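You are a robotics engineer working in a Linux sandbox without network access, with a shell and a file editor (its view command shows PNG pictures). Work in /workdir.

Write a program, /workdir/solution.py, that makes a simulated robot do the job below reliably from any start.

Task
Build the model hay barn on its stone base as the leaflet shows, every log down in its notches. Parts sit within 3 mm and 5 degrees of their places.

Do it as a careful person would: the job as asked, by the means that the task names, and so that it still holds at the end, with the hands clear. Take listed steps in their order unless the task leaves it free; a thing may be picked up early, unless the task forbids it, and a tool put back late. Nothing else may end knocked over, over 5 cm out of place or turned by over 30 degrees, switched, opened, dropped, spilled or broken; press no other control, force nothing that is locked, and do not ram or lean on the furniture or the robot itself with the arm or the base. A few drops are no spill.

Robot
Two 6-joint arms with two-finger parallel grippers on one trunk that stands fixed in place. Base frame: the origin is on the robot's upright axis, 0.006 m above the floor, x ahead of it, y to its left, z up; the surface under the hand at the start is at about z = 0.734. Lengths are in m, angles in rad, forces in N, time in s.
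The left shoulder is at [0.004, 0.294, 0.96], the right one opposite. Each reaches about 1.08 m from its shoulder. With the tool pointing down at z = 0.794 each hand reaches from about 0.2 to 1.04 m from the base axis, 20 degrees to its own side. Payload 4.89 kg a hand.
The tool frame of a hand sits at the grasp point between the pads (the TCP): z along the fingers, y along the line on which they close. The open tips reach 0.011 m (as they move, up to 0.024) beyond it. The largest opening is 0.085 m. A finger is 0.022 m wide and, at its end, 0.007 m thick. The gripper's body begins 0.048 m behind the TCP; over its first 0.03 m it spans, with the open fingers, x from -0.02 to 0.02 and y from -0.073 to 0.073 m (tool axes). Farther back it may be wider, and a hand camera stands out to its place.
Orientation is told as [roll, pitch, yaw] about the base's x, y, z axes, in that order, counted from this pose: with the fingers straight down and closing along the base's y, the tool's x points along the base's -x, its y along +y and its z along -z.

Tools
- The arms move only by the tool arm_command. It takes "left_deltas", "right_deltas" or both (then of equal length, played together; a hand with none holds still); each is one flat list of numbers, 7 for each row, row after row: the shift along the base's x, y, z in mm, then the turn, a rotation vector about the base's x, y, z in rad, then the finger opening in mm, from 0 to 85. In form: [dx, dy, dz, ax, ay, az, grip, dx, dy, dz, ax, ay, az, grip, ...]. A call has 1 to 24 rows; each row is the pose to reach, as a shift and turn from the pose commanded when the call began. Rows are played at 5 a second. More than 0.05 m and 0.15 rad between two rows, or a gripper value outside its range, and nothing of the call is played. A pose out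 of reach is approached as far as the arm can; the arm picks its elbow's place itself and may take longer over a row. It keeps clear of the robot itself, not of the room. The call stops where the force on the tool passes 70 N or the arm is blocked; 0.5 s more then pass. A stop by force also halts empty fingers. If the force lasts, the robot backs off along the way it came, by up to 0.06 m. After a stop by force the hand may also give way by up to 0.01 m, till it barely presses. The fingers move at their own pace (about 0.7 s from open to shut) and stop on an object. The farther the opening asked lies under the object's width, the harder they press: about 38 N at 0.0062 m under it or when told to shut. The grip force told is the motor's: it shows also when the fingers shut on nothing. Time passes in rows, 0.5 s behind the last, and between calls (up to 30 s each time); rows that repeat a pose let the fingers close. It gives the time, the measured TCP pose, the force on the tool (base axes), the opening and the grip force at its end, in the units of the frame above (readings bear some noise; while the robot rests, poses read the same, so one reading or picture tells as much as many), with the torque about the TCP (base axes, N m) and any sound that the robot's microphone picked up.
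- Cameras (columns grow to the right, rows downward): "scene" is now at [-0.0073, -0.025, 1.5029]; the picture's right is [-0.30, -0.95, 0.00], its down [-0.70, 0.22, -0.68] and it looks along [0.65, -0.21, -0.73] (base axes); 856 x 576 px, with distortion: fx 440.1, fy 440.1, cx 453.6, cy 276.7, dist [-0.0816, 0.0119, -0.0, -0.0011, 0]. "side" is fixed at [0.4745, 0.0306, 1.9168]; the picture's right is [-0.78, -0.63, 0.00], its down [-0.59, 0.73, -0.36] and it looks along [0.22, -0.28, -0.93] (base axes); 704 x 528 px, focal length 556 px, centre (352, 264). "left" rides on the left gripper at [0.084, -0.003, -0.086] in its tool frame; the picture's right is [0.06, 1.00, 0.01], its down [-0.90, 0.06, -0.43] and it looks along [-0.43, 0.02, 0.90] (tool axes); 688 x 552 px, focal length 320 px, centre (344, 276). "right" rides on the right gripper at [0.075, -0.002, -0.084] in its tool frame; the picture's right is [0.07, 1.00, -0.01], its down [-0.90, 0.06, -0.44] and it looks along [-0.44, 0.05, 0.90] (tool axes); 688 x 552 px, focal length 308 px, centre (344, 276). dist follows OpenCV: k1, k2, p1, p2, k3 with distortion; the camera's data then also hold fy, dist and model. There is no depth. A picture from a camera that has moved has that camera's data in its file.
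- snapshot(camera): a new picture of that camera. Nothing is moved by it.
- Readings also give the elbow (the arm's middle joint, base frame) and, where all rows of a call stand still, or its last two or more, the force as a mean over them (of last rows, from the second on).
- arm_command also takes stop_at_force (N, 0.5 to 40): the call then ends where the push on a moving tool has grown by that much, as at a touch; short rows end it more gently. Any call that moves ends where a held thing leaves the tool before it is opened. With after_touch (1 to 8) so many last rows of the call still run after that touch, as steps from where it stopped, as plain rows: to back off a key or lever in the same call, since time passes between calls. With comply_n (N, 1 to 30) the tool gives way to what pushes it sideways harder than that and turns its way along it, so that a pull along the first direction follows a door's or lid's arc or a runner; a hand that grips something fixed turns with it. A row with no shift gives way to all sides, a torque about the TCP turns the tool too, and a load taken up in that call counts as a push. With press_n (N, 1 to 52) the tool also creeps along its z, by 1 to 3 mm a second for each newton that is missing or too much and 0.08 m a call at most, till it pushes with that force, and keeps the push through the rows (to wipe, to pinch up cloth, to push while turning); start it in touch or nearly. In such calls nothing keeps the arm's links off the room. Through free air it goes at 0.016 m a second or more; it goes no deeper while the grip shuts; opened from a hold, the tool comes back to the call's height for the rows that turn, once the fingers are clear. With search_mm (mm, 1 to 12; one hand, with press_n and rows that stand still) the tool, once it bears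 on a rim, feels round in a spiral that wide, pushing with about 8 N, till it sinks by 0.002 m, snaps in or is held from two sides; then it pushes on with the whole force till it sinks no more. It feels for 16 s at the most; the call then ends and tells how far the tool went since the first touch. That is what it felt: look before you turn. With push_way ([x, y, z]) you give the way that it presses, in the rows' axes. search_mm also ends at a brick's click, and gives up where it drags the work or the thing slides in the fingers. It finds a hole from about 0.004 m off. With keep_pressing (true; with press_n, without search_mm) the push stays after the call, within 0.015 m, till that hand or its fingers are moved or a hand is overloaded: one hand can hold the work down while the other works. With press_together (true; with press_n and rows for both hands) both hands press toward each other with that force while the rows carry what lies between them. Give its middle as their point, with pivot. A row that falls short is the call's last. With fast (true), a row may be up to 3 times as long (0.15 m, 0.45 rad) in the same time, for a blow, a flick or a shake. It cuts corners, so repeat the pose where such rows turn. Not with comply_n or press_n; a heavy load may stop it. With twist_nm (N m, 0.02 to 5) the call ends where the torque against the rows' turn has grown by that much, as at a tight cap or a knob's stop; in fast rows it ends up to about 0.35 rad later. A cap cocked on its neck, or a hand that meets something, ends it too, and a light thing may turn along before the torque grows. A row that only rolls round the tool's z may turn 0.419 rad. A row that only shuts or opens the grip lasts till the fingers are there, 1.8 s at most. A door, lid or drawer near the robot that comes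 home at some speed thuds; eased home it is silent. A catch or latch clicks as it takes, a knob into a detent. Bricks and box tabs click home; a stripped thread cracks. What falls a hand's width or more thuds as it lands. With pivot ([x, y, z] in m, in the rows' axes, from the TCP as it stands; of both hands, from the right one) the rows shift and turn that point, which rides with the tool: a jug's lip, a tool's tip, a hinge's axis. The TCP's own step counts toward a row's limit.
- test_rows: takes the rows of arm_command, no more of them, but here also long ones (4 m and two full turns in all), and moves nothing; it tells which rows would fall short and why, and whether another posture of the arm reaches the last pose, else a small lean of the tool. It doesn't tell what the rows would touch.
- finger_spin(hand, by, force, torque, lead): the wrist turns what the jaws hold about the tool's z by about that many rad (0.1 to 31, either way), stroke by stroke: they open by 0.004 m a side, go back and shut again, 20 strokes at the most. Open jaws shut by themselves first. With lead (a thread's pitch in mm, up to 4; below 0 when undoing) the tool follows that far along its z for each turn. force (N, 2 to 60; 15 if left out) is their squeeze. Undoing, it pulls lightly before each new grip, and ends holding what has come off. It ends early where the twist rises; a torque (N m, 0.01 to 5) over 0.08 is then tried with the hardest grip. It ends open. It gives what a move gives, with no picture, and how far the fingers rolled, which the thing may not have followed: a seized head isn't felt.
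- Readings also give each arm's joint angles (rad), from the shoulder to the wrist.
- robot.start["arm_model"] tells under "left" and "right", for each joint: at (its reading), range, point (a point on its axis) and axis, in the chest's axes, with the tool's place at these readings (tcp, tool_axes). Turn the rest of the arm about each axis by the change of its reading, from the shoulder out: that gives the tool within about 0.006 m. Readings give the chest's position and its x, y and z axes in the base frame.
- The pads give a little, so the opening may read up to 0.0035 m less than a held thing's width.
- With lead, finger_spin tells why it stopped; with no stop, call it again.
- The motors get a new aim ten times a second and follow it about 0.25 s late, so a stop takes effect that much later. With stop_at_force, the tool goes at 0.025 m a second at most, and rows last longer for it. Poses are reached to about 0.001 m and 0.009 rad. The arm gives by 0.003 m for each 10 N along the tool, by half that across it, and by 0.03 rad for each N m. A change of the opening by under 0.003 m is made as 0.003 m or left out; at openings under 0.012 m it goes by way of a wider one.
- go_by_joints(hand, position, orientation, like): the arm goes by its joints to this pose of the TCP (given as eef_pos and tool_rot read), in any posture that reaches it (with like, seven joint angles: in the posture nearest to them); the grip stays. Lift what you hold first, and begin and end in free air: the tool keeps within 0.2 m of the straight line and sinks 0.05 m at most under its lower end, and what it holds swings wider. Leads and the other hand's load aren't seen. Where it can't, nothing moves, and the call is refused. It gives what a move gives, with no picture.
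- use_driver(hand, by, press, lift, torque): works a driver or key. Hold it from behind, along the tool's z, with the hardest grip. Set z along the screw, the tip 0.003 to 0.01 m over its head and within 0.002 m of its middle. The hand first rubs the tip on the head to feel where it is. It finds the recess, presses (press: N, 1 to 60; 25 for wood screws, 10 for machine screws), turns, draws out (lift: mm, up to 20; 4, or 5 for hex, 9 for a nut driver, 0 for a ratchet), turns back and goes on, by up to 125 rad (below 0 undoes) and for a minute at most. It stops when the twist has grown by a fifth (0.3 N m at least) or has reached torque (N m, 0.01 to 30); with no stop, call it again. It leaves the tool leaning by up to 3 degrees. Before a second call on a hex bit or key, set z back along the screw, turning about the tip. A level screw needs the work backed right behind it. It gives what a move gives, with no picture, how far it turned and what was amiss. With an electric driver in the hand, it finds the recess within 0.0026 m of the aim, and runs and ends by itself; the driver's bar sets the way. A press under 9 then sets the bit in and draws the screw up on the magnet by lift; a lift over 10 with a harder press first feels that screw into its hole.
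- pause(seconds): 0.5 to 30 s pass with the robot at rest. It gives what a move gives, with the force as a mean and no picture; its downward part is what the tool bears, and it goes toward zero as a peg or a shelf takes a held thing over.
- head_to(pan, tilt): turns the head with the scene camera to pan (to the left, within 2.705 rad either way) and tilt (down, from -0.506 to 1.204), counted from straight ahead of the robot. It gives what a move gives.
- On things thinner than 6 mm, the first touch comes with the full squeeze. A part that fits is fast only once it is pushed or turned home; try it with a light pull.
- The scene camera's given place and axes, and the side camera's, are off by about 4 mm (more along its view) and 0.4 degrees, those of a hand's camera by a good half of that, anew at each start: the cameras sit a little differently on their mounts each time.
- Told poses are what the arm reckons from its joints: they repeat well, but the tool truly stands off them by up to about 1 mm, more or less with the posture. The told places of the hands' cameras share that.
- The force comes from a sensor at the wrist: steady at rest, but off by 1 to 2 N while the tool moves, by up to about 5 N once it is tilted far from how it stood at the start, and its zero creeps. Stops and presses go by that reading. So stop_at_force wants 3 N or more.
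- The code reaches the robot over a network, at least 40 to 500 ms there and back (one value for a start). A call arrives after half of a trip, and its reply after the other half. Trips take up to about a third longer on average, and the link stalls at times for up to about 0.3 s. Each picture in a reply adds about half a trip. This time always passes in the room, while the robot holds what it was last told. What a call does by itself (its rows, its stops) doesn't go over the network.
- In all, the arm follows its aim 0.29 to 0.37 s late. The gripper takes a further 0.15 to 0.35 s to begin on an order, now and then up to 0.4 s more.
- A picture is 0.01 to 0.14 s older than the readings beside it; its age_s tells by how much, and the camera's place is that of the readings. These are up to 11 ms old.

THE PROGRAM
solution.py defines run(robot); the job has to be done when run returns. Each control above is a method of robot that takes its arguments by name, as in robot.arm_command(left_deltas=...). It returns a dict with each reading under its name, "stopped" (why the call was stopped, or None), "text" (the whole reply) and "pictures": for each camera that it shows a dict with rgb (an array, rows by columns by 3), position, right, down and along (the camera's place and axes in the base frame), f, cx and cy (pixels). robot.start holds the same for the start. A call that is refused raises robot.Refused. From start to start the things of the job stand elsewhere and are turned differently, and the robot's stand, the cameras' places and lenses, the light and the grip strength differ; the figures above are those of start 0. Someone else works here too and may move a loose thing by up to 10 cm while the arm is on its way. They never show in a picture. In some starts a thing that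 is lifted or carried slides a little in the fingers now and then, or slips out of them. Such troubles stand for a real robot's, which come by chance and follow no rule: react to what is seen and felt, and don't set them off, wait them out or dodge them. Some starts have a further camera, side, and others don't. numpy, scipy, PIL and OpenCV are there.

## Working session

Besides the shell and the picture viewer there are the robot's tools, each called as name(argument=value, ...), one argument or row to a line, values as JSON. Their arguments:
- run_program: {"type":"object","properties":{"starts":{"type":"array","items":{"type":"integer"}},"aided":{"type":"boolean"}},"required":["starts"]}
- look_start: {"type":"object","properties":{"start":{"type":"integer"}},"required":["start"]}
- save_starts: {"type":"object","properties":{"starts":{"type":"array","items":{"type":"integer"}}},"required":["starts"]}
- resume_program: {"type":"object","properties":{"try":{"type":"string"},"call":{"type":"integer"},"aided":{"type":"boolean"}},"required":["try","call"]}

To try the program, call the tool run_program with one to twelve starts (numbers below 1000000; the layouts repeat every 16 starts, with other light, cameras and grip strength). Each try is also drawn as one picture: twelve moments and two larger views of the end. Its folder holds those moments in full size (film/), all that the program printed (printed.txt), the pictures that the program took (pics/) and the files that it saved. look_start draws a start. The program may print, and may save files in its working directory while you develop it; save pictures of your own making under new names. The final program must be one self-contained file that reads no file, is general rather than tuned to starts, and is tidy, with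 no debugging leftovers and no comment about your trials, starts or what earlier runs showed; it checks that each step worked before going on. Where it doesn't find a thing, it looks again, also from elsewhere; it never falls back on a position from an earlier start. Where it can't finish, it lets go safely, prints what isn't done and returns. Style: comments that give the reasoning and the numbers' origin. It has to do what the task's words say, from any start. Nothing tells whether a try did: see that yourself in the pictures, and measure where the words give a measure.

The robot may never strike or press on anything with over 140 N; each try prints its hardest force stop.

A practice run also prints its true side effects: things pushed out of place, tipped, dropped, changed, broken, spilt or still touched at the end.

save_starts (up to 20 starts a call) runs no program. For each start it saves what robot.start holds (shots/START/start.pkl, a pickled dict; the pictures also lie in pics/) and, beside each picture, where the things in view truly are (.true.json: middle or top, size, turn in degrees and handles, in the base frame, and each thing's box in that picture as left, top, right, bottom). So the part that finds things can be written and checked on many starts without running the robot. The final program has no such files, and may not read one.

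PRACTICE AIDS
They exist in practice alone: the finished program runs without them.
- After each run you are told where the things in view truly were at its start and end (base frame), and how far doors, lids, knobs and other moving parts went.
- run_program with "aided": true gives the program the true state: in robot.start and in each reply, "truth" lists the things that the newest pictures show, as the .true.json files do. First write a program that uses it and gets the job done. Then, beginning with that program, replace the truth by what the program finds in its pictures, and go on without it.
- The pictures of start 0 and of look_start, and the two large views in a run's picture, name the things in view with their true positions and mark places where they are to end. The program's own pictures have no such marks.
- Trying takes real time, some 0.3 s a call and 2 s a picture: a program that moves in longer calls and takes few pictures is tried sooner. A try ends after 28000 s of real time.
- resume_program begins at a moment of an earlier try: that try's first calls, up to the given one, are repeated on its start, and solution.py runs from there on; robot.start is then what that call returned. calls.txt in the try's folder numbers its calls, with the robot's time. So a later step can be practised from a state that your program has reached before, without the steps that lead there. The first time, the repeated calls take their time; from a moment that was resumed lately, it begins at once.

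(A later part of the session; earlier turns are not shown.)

View /workdir/v/a.png

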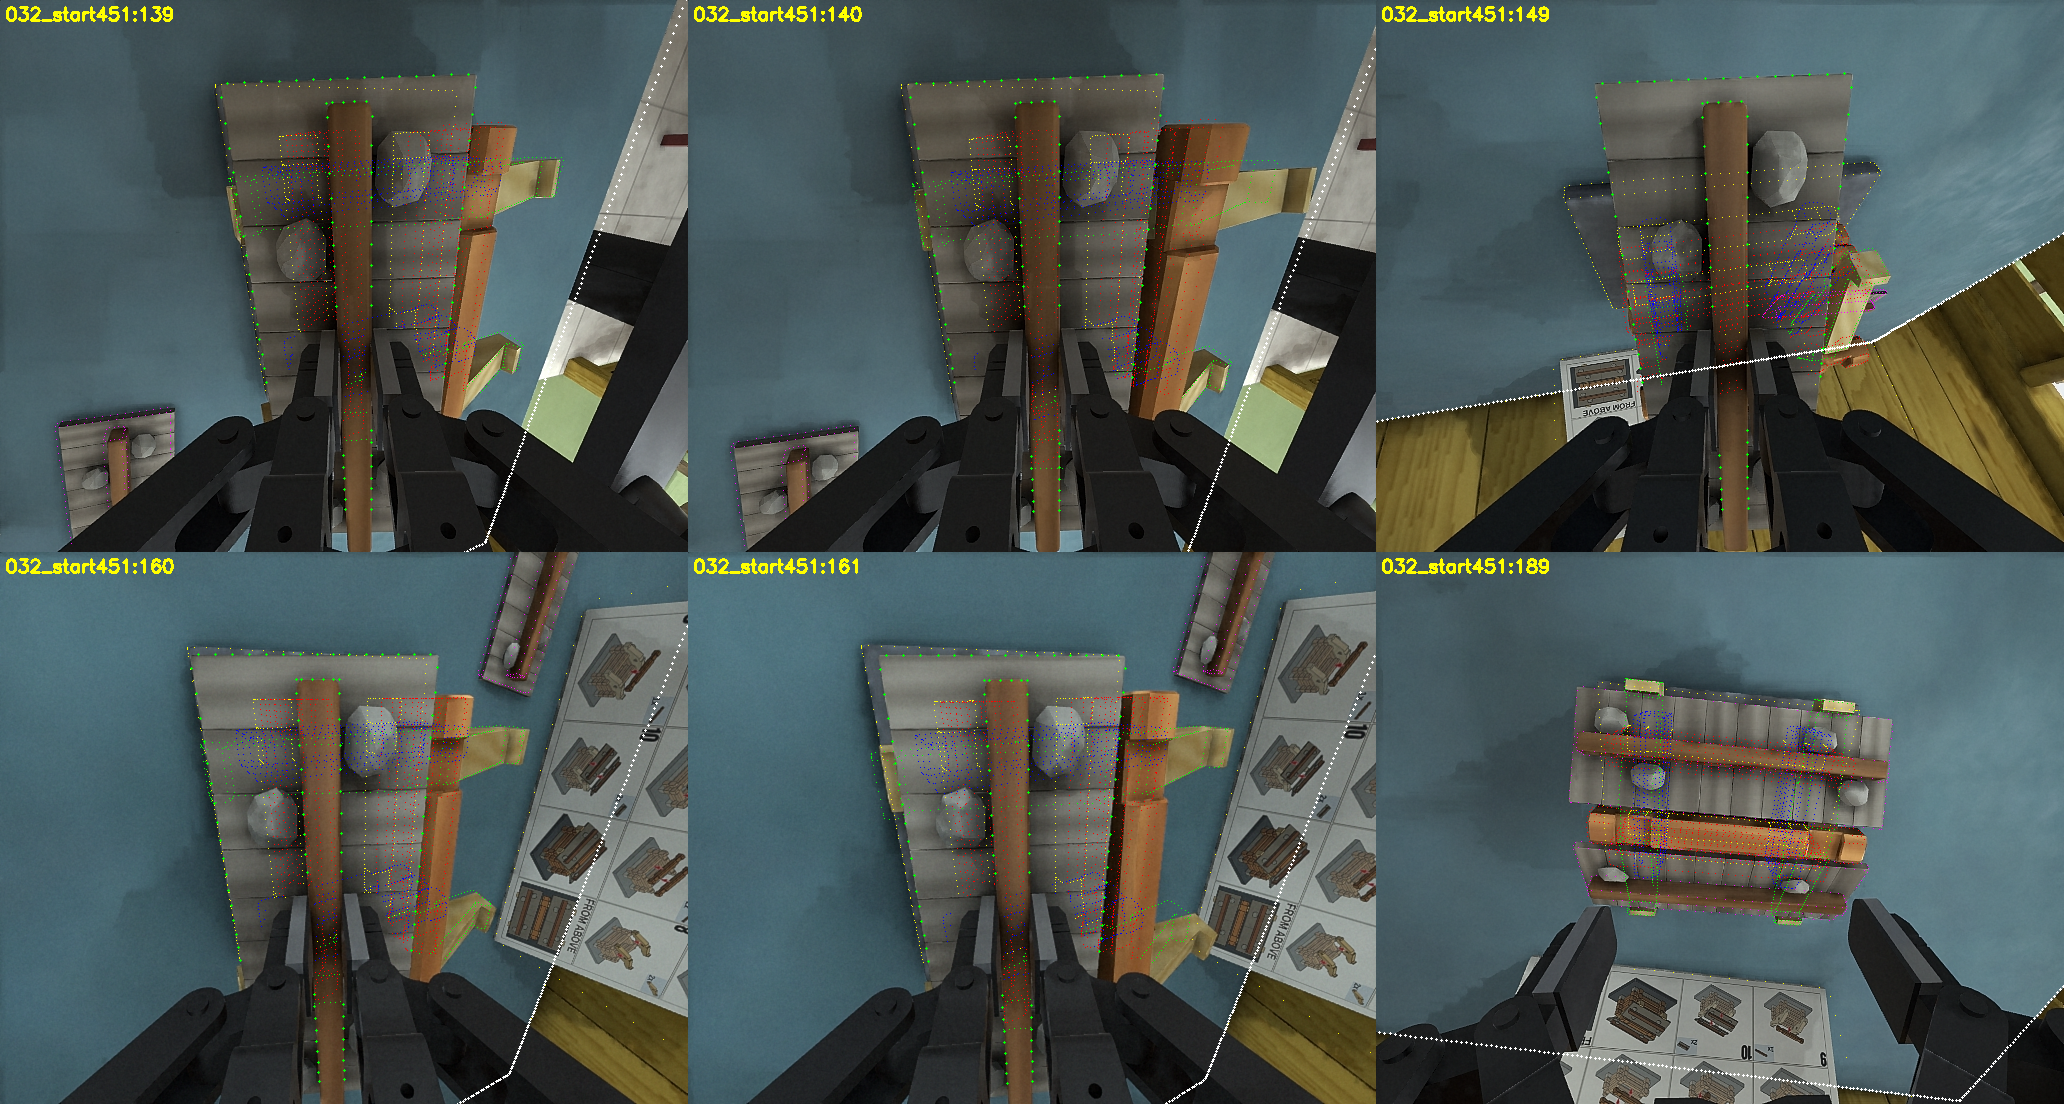

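```bash
cd /workdir; cat dev/dv.py; cat dev/wrap.py; cat src/20_vision.py
```

```text
import glob, json, pickle, sys, os, time
exec(''.join(open(f).read() for f in sorted(glob.glob('/workdir/src/*.py'))))
np.set_printoptions(precision=2,suppress=True,linewidth=170)
def loadpk(f):
    return list(pickle.load(open(f,'rb'))['pictures'].items())[0]
def loadpng(f):
    p=json.load(open(f[:-4]+'.json')); p['rgb']=cv2.imread(f)[...,::-1].copy(); return p
def toolT(d,h):
    T=pose(np.array(d[h+'_eef_pos'])*1000); T[:3,:3]=Rotation.from_euler('xyz',d[h+'_tool_rot']).as_matrix()@np.diag([-1.,1,-1]); return T
def mounts(s):
    d=pickle.load(open(f'/workdir/shots/{s}/start.pkl','rb'))
    return {h:inv(toolT(d,h))@camera_pose(d['pictures'][h]) for h in ('left','right')}
def mkview(p,mount,opening=85):
    C=camera_pose(p); return View(p,C,tool=C@inv(mount),opening=opening)
def draw(view,items,scale=2,res=True):
    im=cv2.resize(view.picture['rgb'][...,::-1],None,fx=scale,fy=scale,interpolation=cv2.INTER_CUBIC)
    cs,_=cv2.findContours(cv2.resize((~view.clear).astype(np.uint8),None,fx=scale,fy=scale,interpolation=0),cv2.RETR_LIST,cv2.CHAIN_APPROX_SIMPLE)
    cv2.drawContours(im,cs,-1,(255,0,255),1)
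    for i,(s,T) in enumerate(items):
        m=view.match(s,T,2,items[:i]+items[i+1:]); r=m.misses(T)
        for q,e,w in zip(view.project(apply(T,m.points)),r,m.weight):
            cv2.circle(im,tuple(np.rint(((q+.5)*scale-.5)*8).astype(int).tolist()),8 if scale>1 else 4,(255,128,0) if w<.1 else (0,255,0) if abs(e)<.9 else (0,0,255),-1,cv2.LINE_AA,3)
    return im
def flatpose(x,y,z,yaw): return pose((x,y,z),Z*yaw*DEG)
def desc(T): return np.r_[T[:3,3],Rotation.from_matrix(T[:3,:3]).as_euler('xyz',degrees=True)]
SH={'short log':SHORT,'long log':LONG,'gable':GABLE,'roof panel':PANEL,'barn base':BASE}
def truth(s):
    th={}
    for f in glob.glob(f'/workdir/shots/{s}/pics/*.true.json'):
        for t in json.load(open(f))['things']: th[(t['name'],tuple(t['centre']))]=t
    return [(SH[t['name']],flatpose(t['centre'][0]*1000,t['centre'][1]*1000,t['foot_top_z'][0]*1000,t['yaw'])) for t in th.values()]
STARTS=sorted(int(x) for x in os.listdir('/workdir/shots'))
COL={'short log':(255,0,0),'long log':(0,0,255),'gable':(0,255,0),'roof panel':(255,0,255)}
def drawmap(view,tb,scale=1):
    im=cv2.resize(view.picture['rgb'][...,::-1],None,fx=scale,fy=scale,interpolation=cv2.INTER_CUBIC)
    for sh,T in [(p.shape,p.T) for p in tb.loose]+tb.standing()+[(tb.backdrop,tb.top)]:
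        for q in view.edges(sh,T)[1]: cv2.circle(im,tuple(np.rint((q+.5)*scale-.5).astype(int).tolist()),0,COL.get(sh.name,(0,255,255)),-1)
    c=tb.cells
    for q in view.project(np.vstack([c[0],c[-1],c[:,0],c[:,-1]]))[::3].clip(-1e4,1e4): cv2.circle(im,tuple(np.rint(q*scale).astype(int).tolist()),1,(255,255,255),-1)
    return im
def score(tb,th):
    miss=[];err=[0];used=[]
    for sh,T in th:
        if sh is BASE: continue
        c=[p for p in tb.loose if p.shape is sh and norm(p.T[:2,3]-T[:2,3])<25]
        if c: err.append(norm(c[0].T[:2,3]-T[:2,3]));used.append(c[0])
        else: miss.append((sh.name,T[:2,3].round().tolist()))
    return f"n {[sum(p.shape is s for p in tb.loose) for s in (SHORT,LONG,GABLE,PANEL)]} err med {np.median(err):.1f} max {max(err):.1f} miss {miss}"
def LOG_(*a): print(*a)
SH['stone base']=BASE
def mktable(d):
    tb=Table.__new__(Table);tb.top,tb.low,tb.high,tb.barn=d['top'],d['low'],d['high'],d['barn'];tb.backdrop=Shape('b',[Convex(c) for c in d['backdrop']],10.)
    tb.built=[(SH[n],T) for n,T in d['built']];tb.loose=[Part(SH[n],T,g) for n,T,g in d['loose']];return tb
def rec(run,i):
    d=pickle.load(open(glob.glob(f'/workdir/runs/{run}/views{i//10:02d}.pkl')[0],'rb'))[i%10];d['picture']['rgb']=cv2.imdecode(d['picture']['rgb'],1)
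    return View(d['picture'],d['camera'],d['colours'],d['tool'],d['opening']),mktable(d['table']),d


import pickle as _pk, time as _time, traceback as _tb
np.set_printoptions(precision=1,suppress=True,linewidth=170)
def desc(T): return np.r_[T[:3,3],Rotation.from_matrix(T[:3,:3]).as_euler('xyz',degrees=True)]
_log=[];_views=[]
def LOG_(*a): _log.append(' '.join(str(x) for x in a))
_print=print
def print(*a): LOG_('!!',*a);_print(*[str(x)[:50] for x in a[:2]])
def _state(tb): return dict(top=tb.top.copy(),low=tb.low,high=tb.high,barn=tb.barn.copy(),backdrop=[s.corners for s in tb.backdrop.solids],loose=[(q.shape.name,q.T,q.grain) for q in tb.loose],built=[(s.name,T) for s,T in tb.built])
def _rec(v,tb,colours,opening,load,side):
    p=dict(v.picture);p['rgb']=cv2.imencode('.png',p['rgb'])[1]
    _views.append(dict(picture=p,camera=v.camera,tool=v.tool,colours=colours,opening=opening,side=side,load=load and (load[0].name,load[1]),table=_state(tb) if hasattr(tb,'loose') else None));LOG_(f'      [view {len(_views)-1} {side}]')
_look=Arm.look
def _look2(self,table):
    v=_look(self,table);_rec(v,table,self.colours,self.width,self.load,self.side);return v
Arm.look=_look2
_obs=Table.observe
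def _obs2(self,view,*a,**k):
    if view.tool is None:_rec(view,self,self.head_colours,0,None,'head')
    return _obs(self,view,*a,**k)
Table.observe=_obs2
class _Spy:
    def __init__(s,r): s.r=r;s.n=0
    def __getattr__(s,k):
        f=getattr(s.r,k)
        if k in('start','Refused'): return f
        def g(**kw):
            d=f(**kw);s.n+=1;st=d.get('stopped') or ''
            extra=[l for l in d['text'].split('\n') if not l.startswith(('clock','left_','right_','chest','head pan','taken')) and 'changed by as much' not in l and 'joints allow' not in l and l.strip()]
            if extra: LOG_('    call',s.n,d.get('clock'),d.get('left_grip_width'),d.get('right_grip_width'),' | '.join(extra)[:400])
            return d
        return g
_run=run
def run(robot):
    t=_time.process_time()
    try: _run(_Spy(robot))
    except Exception: LOG_(_tb.format_exc());_print(_tb.format_exc()[-700:])
    LOG_('cpu',_time.process_time()-t)
    open('log.txt','w').write('\n'.join(_log)+'\n')
    for i in range(0,len(_views),10): _pk.dump(_views[i:i+10],open(f'views{i//10:02d}.pkl','wb'))


# --------------------------------------------------------------------------
# Pictures, and fitting a shape's edges to them
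# --------------------------------------------------------------------------

def camera_pose(picture):
    T = pose(np.asarray(picture["position"]) * 1000)
    axes = np.column_stack([picture[k] for k in ("right", "down", "along")])
    T[:3, :3] = Rotation.from_matrix(axes).as_matrix()
    return T


def sample(image, pixels):
    """The image at sub-pixel places (an array of shape rows x columns x 2)."""
    return cv2.remap(image, pixels.astype(np.float32), None, cv2.INTER_LINEAR,
                     borderMode=cv2.BORDER_REPLICATE)


def grown(mask, pixels):
    return cv2.dilate(mask.astype(np.uint8), np.ones((2 * pixels + 1,) * 2, np.uint8)) > 0


def largest_patch(mask):
    count, labels, stats, _ = cv2.connectedComponentsWithStats(mask.astype(np.uint8))
    return labels == 1 + stats[1:, cv2.CC_STAT_AREA].argmax() if count > 1 else mask


class View:
    """A picture with its camera's pose; `clear` marks what the hand itself doesn't cover."""

    def __init__(self, picture, camera, colours=((1, 1, 1), 0.33), tool=None, opening=85):
        self.picture, self.camera, self.tool, self.eye = picture, camera, tool, camera[:3, 3]
        table_colour, log_warmth = colours
        self.rgb = (picture["rgb"] * np.mean(table_colour) / table_colour).astype(np.float32)
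        soft = cv2.GaussianBlur(self.rgb, (0, 0), 0.8)
        self.light = soft.mean(2)
        # Red minus blue over brightness hardly changes in shade.  It is scaled
        # to 0 on the blue table and 1 on a log, whatever the light and the camera.
        self.warmth = (soft[..., 0] - soft[..., 2]) / (3 * self.light + 20) / float(log_warmth)
        self.clear = np.ones(self.light.shape, bool)
        if tool is not None:
            self.clear = ~grown(self.paint([(hand_shape(round(opening)), tool)]) > 0, 3)

    @cached_property
    def gradients(self):
        soft = cv2.GaussianBlur(self.rgb, (0, 0), 1.2)
        scale = 0.4 * soft.mean(2, keepdims=True) + 12
        return [cv2.Sobel(soft, cv2.CV_32F, *order) / scale for order in ((1, 0), (0, 1))]

    def colours(self, cells):
        """The table's colour and the logs' warmth in this camera, from a grid of
        points on the table top: most show the bare table, the warmest show logs."""
        pixels = self.project(cells)
        rgb = sample(cv2.blur(self.picture["rgb"], (3, 3)), pixels)[self.shows(pixels)].astype(float)
        coolness = rgb[:, 2] / (rgb[:, 0] + 5)
        table = np.median(rgb[coolness >= np.percentile(coolness, 35)], axis=0)
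        rgb *= table.mean() / table
        warmth = (rgb[:, 0] - rgb[:, 2]) / (rgb.sum(1) + 20)
        wood = warmth[warmth > 0.2]
        return table, np.percentile(wood, 70) if len(wood) > 200 else 0.33

    def project(self, points):
        """Pixels of base-frame points; those behind the camera land far outside."""
        p = self.picture
        q = (points - self.eye) @ self.camera[:3, :3]
        x, y = np.moveaxis(q[..., :2] / np.maximum(q[..., 2:], 1.0), -1, 0)
        if p.get("dist") is not None:
            k1, k2, p1, p2, k3 = p["dist"]
            r2 = np.minimum(x * x + y * y, 3.0)
            k = 1 + r2 * (k1 + r2 * (k2 + r2 * k3))
            x, y = (x * k + 2 * p1 * x * y + p2 * (r2 + 2 * x * x),
                    y * k + 2 * p2 * x * y + p1 * (r2 + 2 * y * y))
        return np.stack([p["cx"] - 0.5 + p["f"] * x, p["cy"] - 0.5 + p.get("fy", p["f"]) * y], -1)

    def grain(self, point):
        """The mm per pixel on a level surface at this point, in the direction in which they are most."""
        ray = point - self.eye
        return (ray @ ray) / abs(ray[2]) / self.picture["f"]

    def shows(self, pixels, border=4):
        rows, columns = self.clear.shape
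        u, v = np.moveaxis(np.rint(pixels).astype(int), -1, 0)
        inside = (u >= border) & (u < columns - border) & (v >= border) & (v < rows - border)
        return inside & self.clear[v.clip(0, rows - 1), u.clip(0, columns - 1)]

    def paint(self, things):
        """The warmth that these (shape, pose) pairs would give each pixel, seen from above."""
        image = np.zeros_like(self.light)
        solids = [(apply(T, solid.corners), solid.warmth) for shape, T in things for solid in shape.solids]
        for corners, warmth in sorted(solids, key=lambda solid: solid[0][:, 2].mean()):
            if ((corners - self.eye) @ self.camera[:3, 2] > 5).all():
                hull = cv2.convexHull(np.rint(self.project(corners) * 8).astype(np.int32))
                cv2.fillConvexPoly(image, hull, warmth, shift=3)
        return image

    def edges(self, shape, T, others=()):
        """The shape's edge samples in sight: their indices, pixels, image normals
        (pointing out of the solid) and whether the solid ends there as seen from here."""
        world = apply(T, shape.points)
        index = np.flatnonzero(self.shows(self.project(world)))
        for solid, place in [(shape, T), *others]:
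            back = inv(place)
            index = index[~solid.hides(apply(back, self.eye), apply(back, world[index]))]
        world = world[index]
        tangent, inward = shape.tangents[index] @ T[:3, :3].T, shape.inward[index] @ T[:3, :3].T
        pixels = self.project(world)
        normals = unit((self.project(world + tangent) - pixels)[:, ::-1] * (1, -1))
        normals *= np.where(((self.project(world + inward) - pixels) * normals).sum(1) > 0, -1, 1)[:, None]
        sideways = abs((unit(np.cross(world - self.eye, tangent)) * inward).sum(1))
        wedge = shape.half_wedge[index]
        rim = (wedge < np.pi / 2) & (sideways > np.sin(wedge - 0.04))
        # Edges under 3 px apart melt into one in the picture; the rim is then the one that shows.
        keep = np.ones(len(index), bool)
        if len(index) > 1:
            i, j = cKDTree(pixels).query_pairs(12, output_type="ndarray").T
            melt = ((abs(((pixels[i] - pixels[j]) * normals[i]).sum(1)) < 3)
                    & (abs((normals[i] * normals[j]).sum(1)) > 0.95)
                    & (norm(np.cross(world[i] - world[j], tangent[i]), axis=1) > 0.5))
            keep[np.concatenate([i[melt], j[melt]])] = False
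        keep |= rim
        return index[keep], pixels[keep], normals[keep], rim[keep]

    def match(self, shape, T, reach, others=(), by_colour=False):
        """Search `reach` pixels to each side of the shape's edges for the picture's edges.
        by_colour looks only for the warm-to-cool step at the rim, which shadows can't fake."""
        index, pixels, normals, rim = self.edges(shape, T, others)
        if by_colour:
            index, pixels, normals = index[rim], pixels[rim], normals[rim]
        if not len(index):
            return Match(self, np.zeros((0, 3)), np.zeros((0, 2)), np.zeros(0), np.zeros(0))
        steps = np.arange(-reach - 1, reach + 1.1, 0.5)
        line = pixels[:, None] + normals[:, None] * steps[:, None]
        tangents = (normals[:, ::-1] * (1, -1))[:, None]
        image = self.warmth if by_colour else self.rgb
        section = np.mean([sample(image, line + k * tangents) for k in (-2, -1, 0, 1, 2)], 0)
        change = section[:, :-2] - section[:, 2:]
        # Scaled so that 1 is a plain edge, about ten times the cameras' grain.
        if by_colour:
            strength = np.maximum(change, 0) / 0.03
        else:
            strength = norm(change, axis=2) / (0.12 * section.mean((1, 2))[:, None] + 4)
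        left, mid, right = strength[:, :-2], strength[:, 1:-1], strength[:, 2:]
        steps = steps[2:-2]
        peaks = np.where((mid >= left) & (mid > right), mid, 0)
        best = np.arange(len(index)), (peaks * np.exp(-(steps / reach) ** 2)).argmax(1)
        bend = np.maximum(2 * mid[best] - left[best] - right[best], 1e-6)
        offset = steps[best[1]] + (0.25 * (right[best] - left[best]) / bend).clip(-0.25, 0.25)
        weight = ((peaks[best] - 0.15) / 0.85).clip(0, 1)
        return Match(self, shape.points[index], normals, (pixels * normals).sum(1) + offset, weight)


class Match:
    """Edge samples of a shape, and the lines in one picture on which they were found."""

    def __init__(self, view, points, normals, levels, weight):
        self.view, self.points, self.normals = view, points, normals
        self.levels, self.weight = levels, weight

    def misses(self, T):
        return (self.view.project(apply(T, self.points)) * self.normals).sum(1) - self.levels


def solve(misses, weight, spread, cutoff, start=None):
    """Robust least squares for parameters that are known beforehand to within `spread`.
    Misses of over `cutoff` pixels count as the wrong edge."""
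    spread = np.asarray(spread, float)
    x = np.zeros(len(spread)) if start is None else start / spread
    for _ in range(3):
        r = misses(x * spread)
        J = np.column_stack([(misses((x + 1e-3 * e) * spread) - r) * 1e3 for e in np.eye(len(x))])
        # Neighbouring samples err alike, so each counts as if it were good to only 1 px.
        w = weight * np.maximum(1 - (r / cutoff) ** 2, 0) ** 2
        x = x - np.linalg.solve(J.T @ (J * w[:, None]) + np.eye(len(x)), J.T @ (w * r) + x)
    return x * spread


def nudged(T, x):
    return T @ pose(x[:3], x[3:6])


def fit(views, pieces, T, spread, others=(), colour_reach=(), reach=(3, 2)):
    """Fit the pose T of a rigid group of (shape, pose in the group) to the views.
    `spread` tells how well T is known: along and about its own x, y and z.
    Returns the pose and the share of the edges in sight that the pictures bear out."""
    x, support = np.zeros(6), 0.0
    for r, by_colour in [(r, True) for r in colour_reach] + [(r, False) for r in reach]:
        placed = [(shape, nudged(T, x) @ inner) for shape, inner in pieces]
        found = [(view.match(*placed[i], r, [*others, *placed[:i], *placed[i + 1:]], by_colour), inner)
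                 for view in views for i, (_, inner) in enumerate(pieces)]
        weight = np.concatenate([m.weight for m, _ in found])
        if len(weight) < 15:
            return T, 0.0

        def misses(x):
            moved = nudged(T, x)
            return np.concatenate([m.misses(moved @ inner) for m, inner in found])

        x = solve(misses, weight, spread, 1.2 * r if by_colour else 0.8 * r, x)
        support = float(np.mean((abs(misses(x)) < 0.9) * np.minimum(4 * weight, 1)))
    return nudged(T, x), support


def best_of(view, pieces, T, moves, others=()):
    """Of the poses T @ move, the one whose edges lie best on the picture's.  This coarse
    search keeps `fit` from settling on a neighbouring, parallel edge."""
    du, dv = view.gradients
    poses = T @ moves
    placed = [(shape, T @ inner) for shape, inner in pieces]
    score = np.zeros(len(poses))
    for i, (shape, inner) in enumerate(pieces):
        index, _, normals, _ = view.edges(*placed[i], [*others, *placed[:i], *placed[i + 1:]])
        points = apply(inner, shape.points[index])
        for first in range(0, len(poses) if len(index) else 0, 2000):
            batch = poses[first:first + 2000]
            pixels = view.project(points @ batch[:, :3, :3].transpose(0, 2, 1) + batch[:, None, :3, 3])
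            across = sample(du, pixels) * normals[:, :1] + sample(dv, pixels) * normals[:, 1:]
            score[first:first + 2000] += (np.tanh(norm(across, axis=2)) * view.shows(pixels)).sum(1)
    return poses[score.argmax()]


@lru_cache(maxsize=None)
def grid(*ranges):
    """Small moves along and about x, y and z, each range given as (farthest, step)."""
    axes = [np.arange(-far, far + step / 2, step) for far, step in ranges]
    x = np.array(list(itertools.product(*axes, *[[0.0]] * (6 - len(axes)))))
    moves = np.tile(SAME, (len(x), 1, 1))
    moves[:, :3, 3], moves[:, :3, :3] = x[:, :3], Rotation.from_rotvec(x[:, 3:]).as_matrix()
    return moves


FIXED = (0, 1)   # a range of grid that doesn't move


def likeliest(view, found, others):
    """Of several (support, shape, pose) fitted to one place, the one that explains the picture best.
    They may have much the same edges, as a log on its side and one that is the right way up do,
    so it also counts which of them has the right colours where they differ."""
    images = [view.paint([*others, entry[1:]]) for entry in found]
    differ = view.clear & ~grown(np.ptp(images, axis=0) == 0, 1)
    size = 50 + np.count_nonzero(view.paint([found[0][1:]]) * view.clear)
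    misfits = [abs(image - view.warmth.clip(0, 1))[differ].sum() / size for image in images]
    return found[np.argmax([entry[0] - 2 * misfit for entry, misfit in zip(found, misfits)])]


def wood_surface(views, floor):
    """Depth from pictures taken side by side.  Along each ray from the first camera to a
    grid on the table, the wood lies at the height where all pictures show the same grain.
    Returns these points on a grid twice as fine, and which of them are in sight and wooden."""
    def finer(array):
        return cv2.resize(array.astype(np.float32), None, fx=2, fy=2)

    def grain(view):
        # Without the broad changes of light, since the arm's shadow moves between the pictures.
        light = np.log(view.light + 10)
        return np.dstack([light - cv2.GaussianBlur(light, (0, 0), 4), 0.15 * view.warmth, view.clear])

    first = views[0]
    rise = (first.eye - floor) / (first.eye - floor)[..., 2:]
    pixels = finer(first.project(floor))
    reference, grains = sample(grain(first), pixels), [grain(view) for view in views[1:]]
    heights, costs = np.arange(0, 200, 2.0), []
    for height in heights:
        misfits = [abs(sample(image, finer(view.project(floor + height * rise))) - reference).sum(2)
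                   for view, image in zip(views[1:], grains)]
        misfits = [cv2.GaussianBlur(np.minimum(misfit, 0.1), (0, 0), 2.2) for misfit in misfits]
        # The worst picture is left out: in it the place may be hidden.
        costs.append(np.sum(misfits, 0) - np.max(misfits, 0))
    wooden = sample(first.warmth, pixels) > (SLATE + GREY) / 2
    points = finer(floor) + finer(rise) * (wooden * heights[np.argmin(costs, 0)])[..., None]
    return points, first.shows(pixels), wooden
```

```bash
cd /workdir; python dev/show.py v/a.png 3 032_start451:132 032_start451:153 032_start451:174; cat src/10_geometry.py
```

```text
"""Build the model hay barn on its stone base.

The leaflet asks for three rounds of two short and two long logs, then the two
gables, the ridge log and the two roof panels.

Every thing is located by fitting the edges of a model of it to the pictures:
first roughly with the head's camera, then from near with those of the hands.
A part is measured just before it is taken, again in the fingers, and once more
over its seat, in one picture with the timbers that it goes on, so that the
errors of arm and camera cancel.  It is lowered by touch, and counts as built
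only when a further picture shows it down in its notches.  What has been moved
or has slipped out is looked for anew, and taken up however it lies.
"""

import itertools
from collections import Counter
from contextlib import suppress
from functools import cached_property, lru_cache

import cv2
import numpy as np
from numpy.linalg import inv, norm
from scipy.ndimage import gaussian_filter1d
from scipy.spatial import ConvexHull, cKDTree
from scipy.spatial.transform import Rotation

X, Y, Z = np.eye(3)
SAME = np.eye(4)
DEG = np.pi / 180


# --------------------------------------------------------------------------
# Poses and solids.  Lengths are in mm, angles in rad, poses 4 x 4 matrices.
# --------------------------------------------------------------------------

def pose(place=(0, 0, 0), turn=(0, 0, 0)):
    """The pose with this origin and this rotation vector."""
    T = np.eye(4)
    T[:3, :3] = cv2.Rodrigues(np.asarray(turn, float))[0]
    T[:3, 3] = place
    return T


def turned(axis, angle):
    return pose(turn=axis * angle)


def raised(T, height):
    return pose(Z * height) @ T


def apply(T, points):
    return points @ T[:3, :3].T + T[:3, 3]


def turn_between(A, B):
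    """Rotation vector (base axes) that turns pose A into pose B."""
    return Rotation.from_matrix(B[:3, :3] @ A[:3, :3].T).as_rotvec()


def unit(v):
    return v / (norm(v, axis=-1, keepdims=True) + 1e-12)


def along(place, direction):
    """The pose at this place with x along this direction and y level."""
    T, across = pose(place), unit(np.cross(Z, direction))
    T[:3, :3] = np.column_stack([direction, across, np.cross(direction, across)])
    return T


def level(T):
    return along(T[:3, 3], unit(T[:3, 0] * (1, 1, 0)))


class Convex:
    """The convex hull of some corners, with its faces' planes and its plain edges.
    Its warmth is its colour on the scale that View uses."""

    def __init__(self, corners, warmth=1.0):
        self.corners, self.warmth = np.array(corners, float), warmth
        hull = ConvexHull(self.corners)
        self.faces = np.unique(hull.equations.round(5) + 0.0, axis=0)
        normals = hull.equations[:, :3]
        self.edges = [np.delete(hull.simplices[i], k)
                      for (i, k), j in np.ndenumerate(hull.neighbors)
                      if i < j and normals[i] @ normals[j] < np.cos(20 * DEG)]


def prism(axis, ends, polygon, warmth=1.0):
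    """A convex polygon drawn out along the x, y or z axis (0, 1, 2)."""
    return Convex(np.vstack([np.insert(np.array(polygon, float), axis, end, axis=1)
                             for end in ends]), warmth)


def block(xs, ys, zs, warmth=1.0):
    return Convex(list(itertools.product(xs, ys, zs)), warmth)


class Shape:
    """A union of convex solids, with sample points along the edges that the union really has."""

    def __init__(self, name, solids, spacing=3.0):
        self.name, self.solids = name, solids
        most = max(len(s.faces) for s in solids)
        self.faces = np.array([np.resize(s.faces, (most, 4)) for s in solids])
        self.corners = np.vstack([s.corners for s in solids])
        self.low, self.high = self.corners.min(0), self.corners.max(0)
        self.middle = (self.low + self.high) / 2
        self.radius = norm(self.high - self.middle)
        self.half_length = self.high[0]
        points, tangents = [], []
        for solid in solids:
            for a, b in solid.corners[np.array(solid.edges)]:
                # Long edges get fewer samples per mm: the short ones alone fix a log lengthwise.
                length = norm(b - a)
                n = int(min(length, 20 + length / 3) / spacing)
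                points.append(a + np.outer((np.arange(n) + 0.5) / n, b - a))
                tangents.append(np.tile(unit(b - a), (n, 1)))
        points, tangents = np.vstack(points), np.vstack(tangents)
        # A small ring round a seam lies half in the solid; round a true edge it doesn't.
        u = unit(np.cross(tangents, [0.31, 0.57, 0.76]))
        angles = np.arange(48) * np.pi / 24
        ring = (u[:, None] * np.cos(angles)[:, None]
                + np.cross(tangents, u)[:, None] * np.sin(angles)[:, None])
        inside = self.distance((points[:, None] + 0.1 * ring).reshape(-1, 3)).reshape(-1, 48) < 1e-4
        share = inside.mean(1)
        keep = (abs(share - 0.5) > 0.07) & (share < 0.95)
        for _, twin in cKDTree(points).query_pairs(0.3):
            keep[twin] = False
        self.points, self.tangents = points[keep], tangents[keep]
        self.inward = unit((ring * inside[..., None]).sum(1))[keep]
        self.half_wedge = np.pi * share[keep]

    def distance(self, points):
        """How far points lie outside (a little too low near corners); negative inside."""
        heights = points @ self.faces[..., :3].reshape(-1, 3).T + self.faces[..., 3].ravel()
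        return heights.reshape(len(points), *self.faces.shape[:2]).max(2).min(1)

    def hides(self, eye, points):
        """Which points the solid hides from the eye (all in the shape's own frame)."""
        hidden = np.zeros(len(points), bool)
        rays = points - eye + 1e-9
        a, b = (self.low - eye) / rays, (self.high - eye) / rays
        near = np.flatnonzero(np.minimum(a, b).max(1) < np.minimum(np.maximum(a, b).min(1), 1))
        if len(near):
            # Shrunk by 0.1 mm, so that a face doesn't hide its own edges.
            height = self.faces[..., :3] @ eye + self.faces[..., 3] + 0.1
            slope = (rays[near] @ self.faces[..., :3].reshape(-1, 3).T).reshape(-1, *height.shape)
            t = -height / (slope + 1e-12)
            enter = np.where(slope < 0, t, 0).max(2)
            leave = np.where(slope >= 0, t, 1).min(2)
            hidden[near] = (enter < leave).any(1)
        return hidden


class Wires:
    """Bare straight edges, which can be fitted to a picture like a Shape."""

    def __init__(self, segments):
        a, b = np.array(segments, float).transpose(1, 0, 2)
        self.points = np.vstack([a + t * (b - a) for t in np.arange(0.05, 1, 0.1)])
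        self.tangents = np.tile(unit(b - a), (10, 1))
        self.inward, self.half_wedge = 0 * self.points, np.zeros(len(self.points))

    def hides(self, eye, points):
        return np.zeros(len(points), bool)


# --------------------------------------------------------------------------
# The kit.  Sizes are measured on the parts.  Each part has x along its length
# and z = 0 at its underside, and looks the same after half a turn about z.
# --------------------------------------------------------------------------

LOG, CHAMFER = 22.0, 4.0          # a log's width and height, and what is cut off its long edges
NOTCH_WIDTH, NOTCH_DEPTH = 22.9, 5.35
BEVEL_WIDTH, BEVEL_DEPTH = 1.0, 1.7   # at the rim of a log's or a sill's notch
END_WALL, SIDE_WALL = 66.0, 44.0  # the walls' middle lines, from the barn's middle
PLATE_TOP, SILL_TOP = 15.8, 32.2
GABLE_TOP, HOOK_HEIGHT = 44.2, 9.0
ROOF_SLOPE = 22 * DEG
EAVE = np.array([85.0, 14.3])     # on a gable: the corner between its slope and its hook
BOARD_TOP, POLE_TOP, POLE_WIDTH, PANEL_WIDTH = 6.0, 19.6, 12.0, 76.0
SLATE, GREY, PALE_WOOD = 0.2, 0.42, 0.76   # warmth, where the table has 0 and a log 1


def notched_bar(half_length, notch):
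    """The stretches of a bar along x: (full ones, notched ones)."""
    inner, outer = notch - NOTCH_WIDTH / 2, notch + NOTCH_WIDTH / 2
    return ([(-half_length, -outer), (-inner, inner), (outer, half_length)],
            [(-outer, -inner), (inner, outer)])


def log_shape(name, length, notch):
    def octagon(x, sunk, cut):
        w, h = LOG / 2, LOG / 2 - sunk
        return [(x, i * y, LOG / 2 + j * z) for i in (-1, 1) for j in (-1, 1)
                for y, z in ((w, h - cut), (w - cut, h))]

    full, necks = notched_bar(length / 2, notch)
    bodies = [Convex(octagon(a, BEVEL_DEPTH, CHAMFER) + octagon(a + BEVEL_WIDTH, 0, CHAMFER)
                     + octagon(b - BEVEL_WIDTH, 0, CHAMFER) + octagon(b, BEVEL_DEPTH, CHAMFER))
              for a, b in full]
    return Shape(name, bodies + [Convex(octagon(a, NOTCH_DEPTH, 1) + octagon(b, NOTCH_DEPTH, 1))
                                 for a, b in necks])


def gable_height(x):
    return min(EAVE[1] + (EAVE[0] - abs(x)) * np.tan(ROOF_SLOPE), GABLE_TOP)


def gable_shape():
    n, h = NOTCH_WIDTH / 2, LOG / 2
    up = np.array([np.sin(ROOF_SLOPE), np.cos(ROOF_SLOPE)])
    stretches = [(n, SIDE_WALL - n, 0), (SIDE_WALL - n, SIDE_WALL + n, NOTCH_DEPTH),
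                 (SIDE_WALL + n, EAVE[0], 0)]
    half = [[(a, foot), (b, foot), (b, gable_height(b)), (a, gable_height(a))] for a, b, foot in stretches]
    half.append([(EAVE[0], 0), (95, 0), (95, gable_height(95) + HOOK_HEIGHT / up[1]),
                 EAVE + HOOK_HEIGHT * up, EAVE])
    return Shape("gable", [block((-n, n), (-h, h), (0, GABLE_TOP - NOTCH_DEPTH), PALE_WOOD)]
                 + [prism(1, (-h, h), np.array(p) * (side, 1), PALE_WOOD)
                    for p in half for side in (-1, 1)])


def panel_shape():
    w, p = PANEL_WIDTH / 2, POLE_WIDTH / 2
    return Shape("roof panel", [block((-107.5, 107.5), (-w, w), (0, BOARD_TOP), GREY),
                                block((-100, 100), (-p, p), (BOARD_TOP, POLE_TOP))])


def base_shape():
    def tapered(xs, ys, levels, warmth):
        """A block that is drawn in on all sides by so much at each height."""
        return Convex([(x, y, z) for z, inset in levels for x in (xs[0] + inset, xs[1] - inset)
                       for y in (ys[0] + inset, ys[1] - inset)], warmth)

    full, notches = notched_bar(95, END_WALL)
    # The plate's rim is rounded.  The edge is put where a camera above it sees the outline.
    solids = [tapered((-125, 125), (-90, 90), [(1, 0.5), (14.1, 0.3), (PLATE_TOP, 10)], SLATE)]
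    for y in (-SIDE_WALL, SIDE_WALL):
        ys, foot = (y - LOG / 2, y + LOG / 2), (PLATE_TOP, 0)
        solids += [tapered(xs, ys, [foot, (SILL_TOP - BEVEL_DEPTH, 0), (SILL_TOP, BEVEL_WIDTH)], GREY) for xs in full]
        solids += [tapered(xs, ys, [foot, (SILL_TOP - NOTCH_DEPTH, 0.7)], GREY) for xs in np.add(notches, (-0.7, 0.7))]
    return Shape("stone base", solids)


SHORT = log_shape("short log", 140, SIDE_WALL)
LONG = log_shape("long log", 190, END_WALL)
GABLE, PANEL, BASE = gable_shape(), panel_shape(), base_shape()
LOGS = SHORT, LONG
HALF_TURN = turned(Z, np.pi)


def rolled(shape, angle):
    """A turn of a part about its own long axis."""
    return pose(shape.middle) @ turned(X, angle) @ pose(-shape.middle)


def alike(shape, T=SAME):
    """The poses in which a part looks as it does at T.  A log is notched above and below."""
    poses = [T, T @ HALF_TURN]
    return poses + [P @ rolled(shape, np.pi) for P in poses if shape in LOGS]


def leaflet():
    """The leaflet's steps in their order: (shape, its seats in the barn's frame).
    Each course sinks into the one below by the depth of both their notches."""
    def pair(T):
        return [T, HALF_TURN @ T]

    steps, top = [], SILL_TOP
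    for shape in [SHORT, LONG] * 3 + [GABLE]:
        z = top - 2 * NOTCH_DEPTH
        steps.append((shape, pair(pose((0, SIDE_WALL, z)) if shape is LONG
                                  else pose((END_WALL, 0, z), Z * np.pi / 2))))
        top = z + shape.high[2]
    steps.append((LONG, [pose(Z * (top - 2 * NOTCH_DEPTH))]))
    # A panel lies on the gables' slopes with its lower edge against their hooks.
    eave = pose((0, EAVE[0], z + EAVE[1]), -X * ROOF_SLOPE)
    return steps + [(PANEL, pair(eave @ pose(-Y * PANEL_WIDTH / 2)))]


STEPS = leaflet()
KIT = Counter(shape for shape, seats in STEPS for _ in seats)


def tip_reach(opening):
    """How far the fingertips stand out beyond the TCP (felt on a table top)."""
    return float(np.interp(opening, [12, 22, 30, 40, 60, 85], [24.5, 24.2, 23.7, 22.5, 19, 11]))


@lru_cache(maxsize=None)
def hand_shape(opening):
    """The gripper with its camera and wrist in the tool frame, from its outline in pictures."""
    gap, tip = opening / 2, tip_reach(opening)
    elbow = 62 + opening / 8
    solids = [block((-16, 16), (-42, 42), (-100, -66)), block((-16, 16), (-24, 24), (-66, -48)),
              block((-38, 38), (-38, 38), (-200, -98)), block((-56, -28), (-18, 18), (-120, -80)),
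              block((55, 102), (-18, 18), (-125, -82)), block((-52, 52), (-52, 52), (-300, -190))]
    for s in (-1, 1):
        def across(points):
            return np.array(points) * (s, 1)
        solids += [
            block((-11, 11), (s * gap, s * (gap + 7.5)), (tip - 7, tip)),
            block((-11, 11), (s * gap, s * (gap + 13.5)), (tip - 39, tip - 7)),
            prism(0, (-14, 14), across([(gap, tip - 39), (gap + 14, tip - 39), (gap + 30, tip - 46),
                                      (gap + 32, tip - 60), (gap, tip - 60)])),
            prism(0, (-20, 20), across([(gap, tip - 60), (gap + 14, tip - 60), (20, -84), (6, -84)])),
            prism(0, (-12, 12), across([(gap + 18, tip - 50), (gap + 30, tip - 46),
                                      (elbow, tip - 97), (elbow - 12, tip - 103)]))]
    return Shape("hand", solids, spacing=4.0)


def pad_edges(opening):
    """What a hand's camera sees of its two pads: the light strip on the near side
    (three edges), and the far edge and the tip of the gripping face."""
    gap, tip = opening / 2, tip_reach(opening)
    root = tip - 37.5
    one = np.array([[(11, gap + 1.3, root), (11, gap + 1.3, tip - 4)],
                    [(11, gap + 6.5, root), (11, gap + 6.5, tip - 8)],
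                    [(11, gap + 1.8, root), (11, gap + 6.0, root)],
                    [(-11, gap, root), (-11, gap, tip - 4)],
                    [(-7, gap, tip), (7, gap, tip)]])
    return Wires(np.vstack([one, one * (1, -1, 1)]))
```

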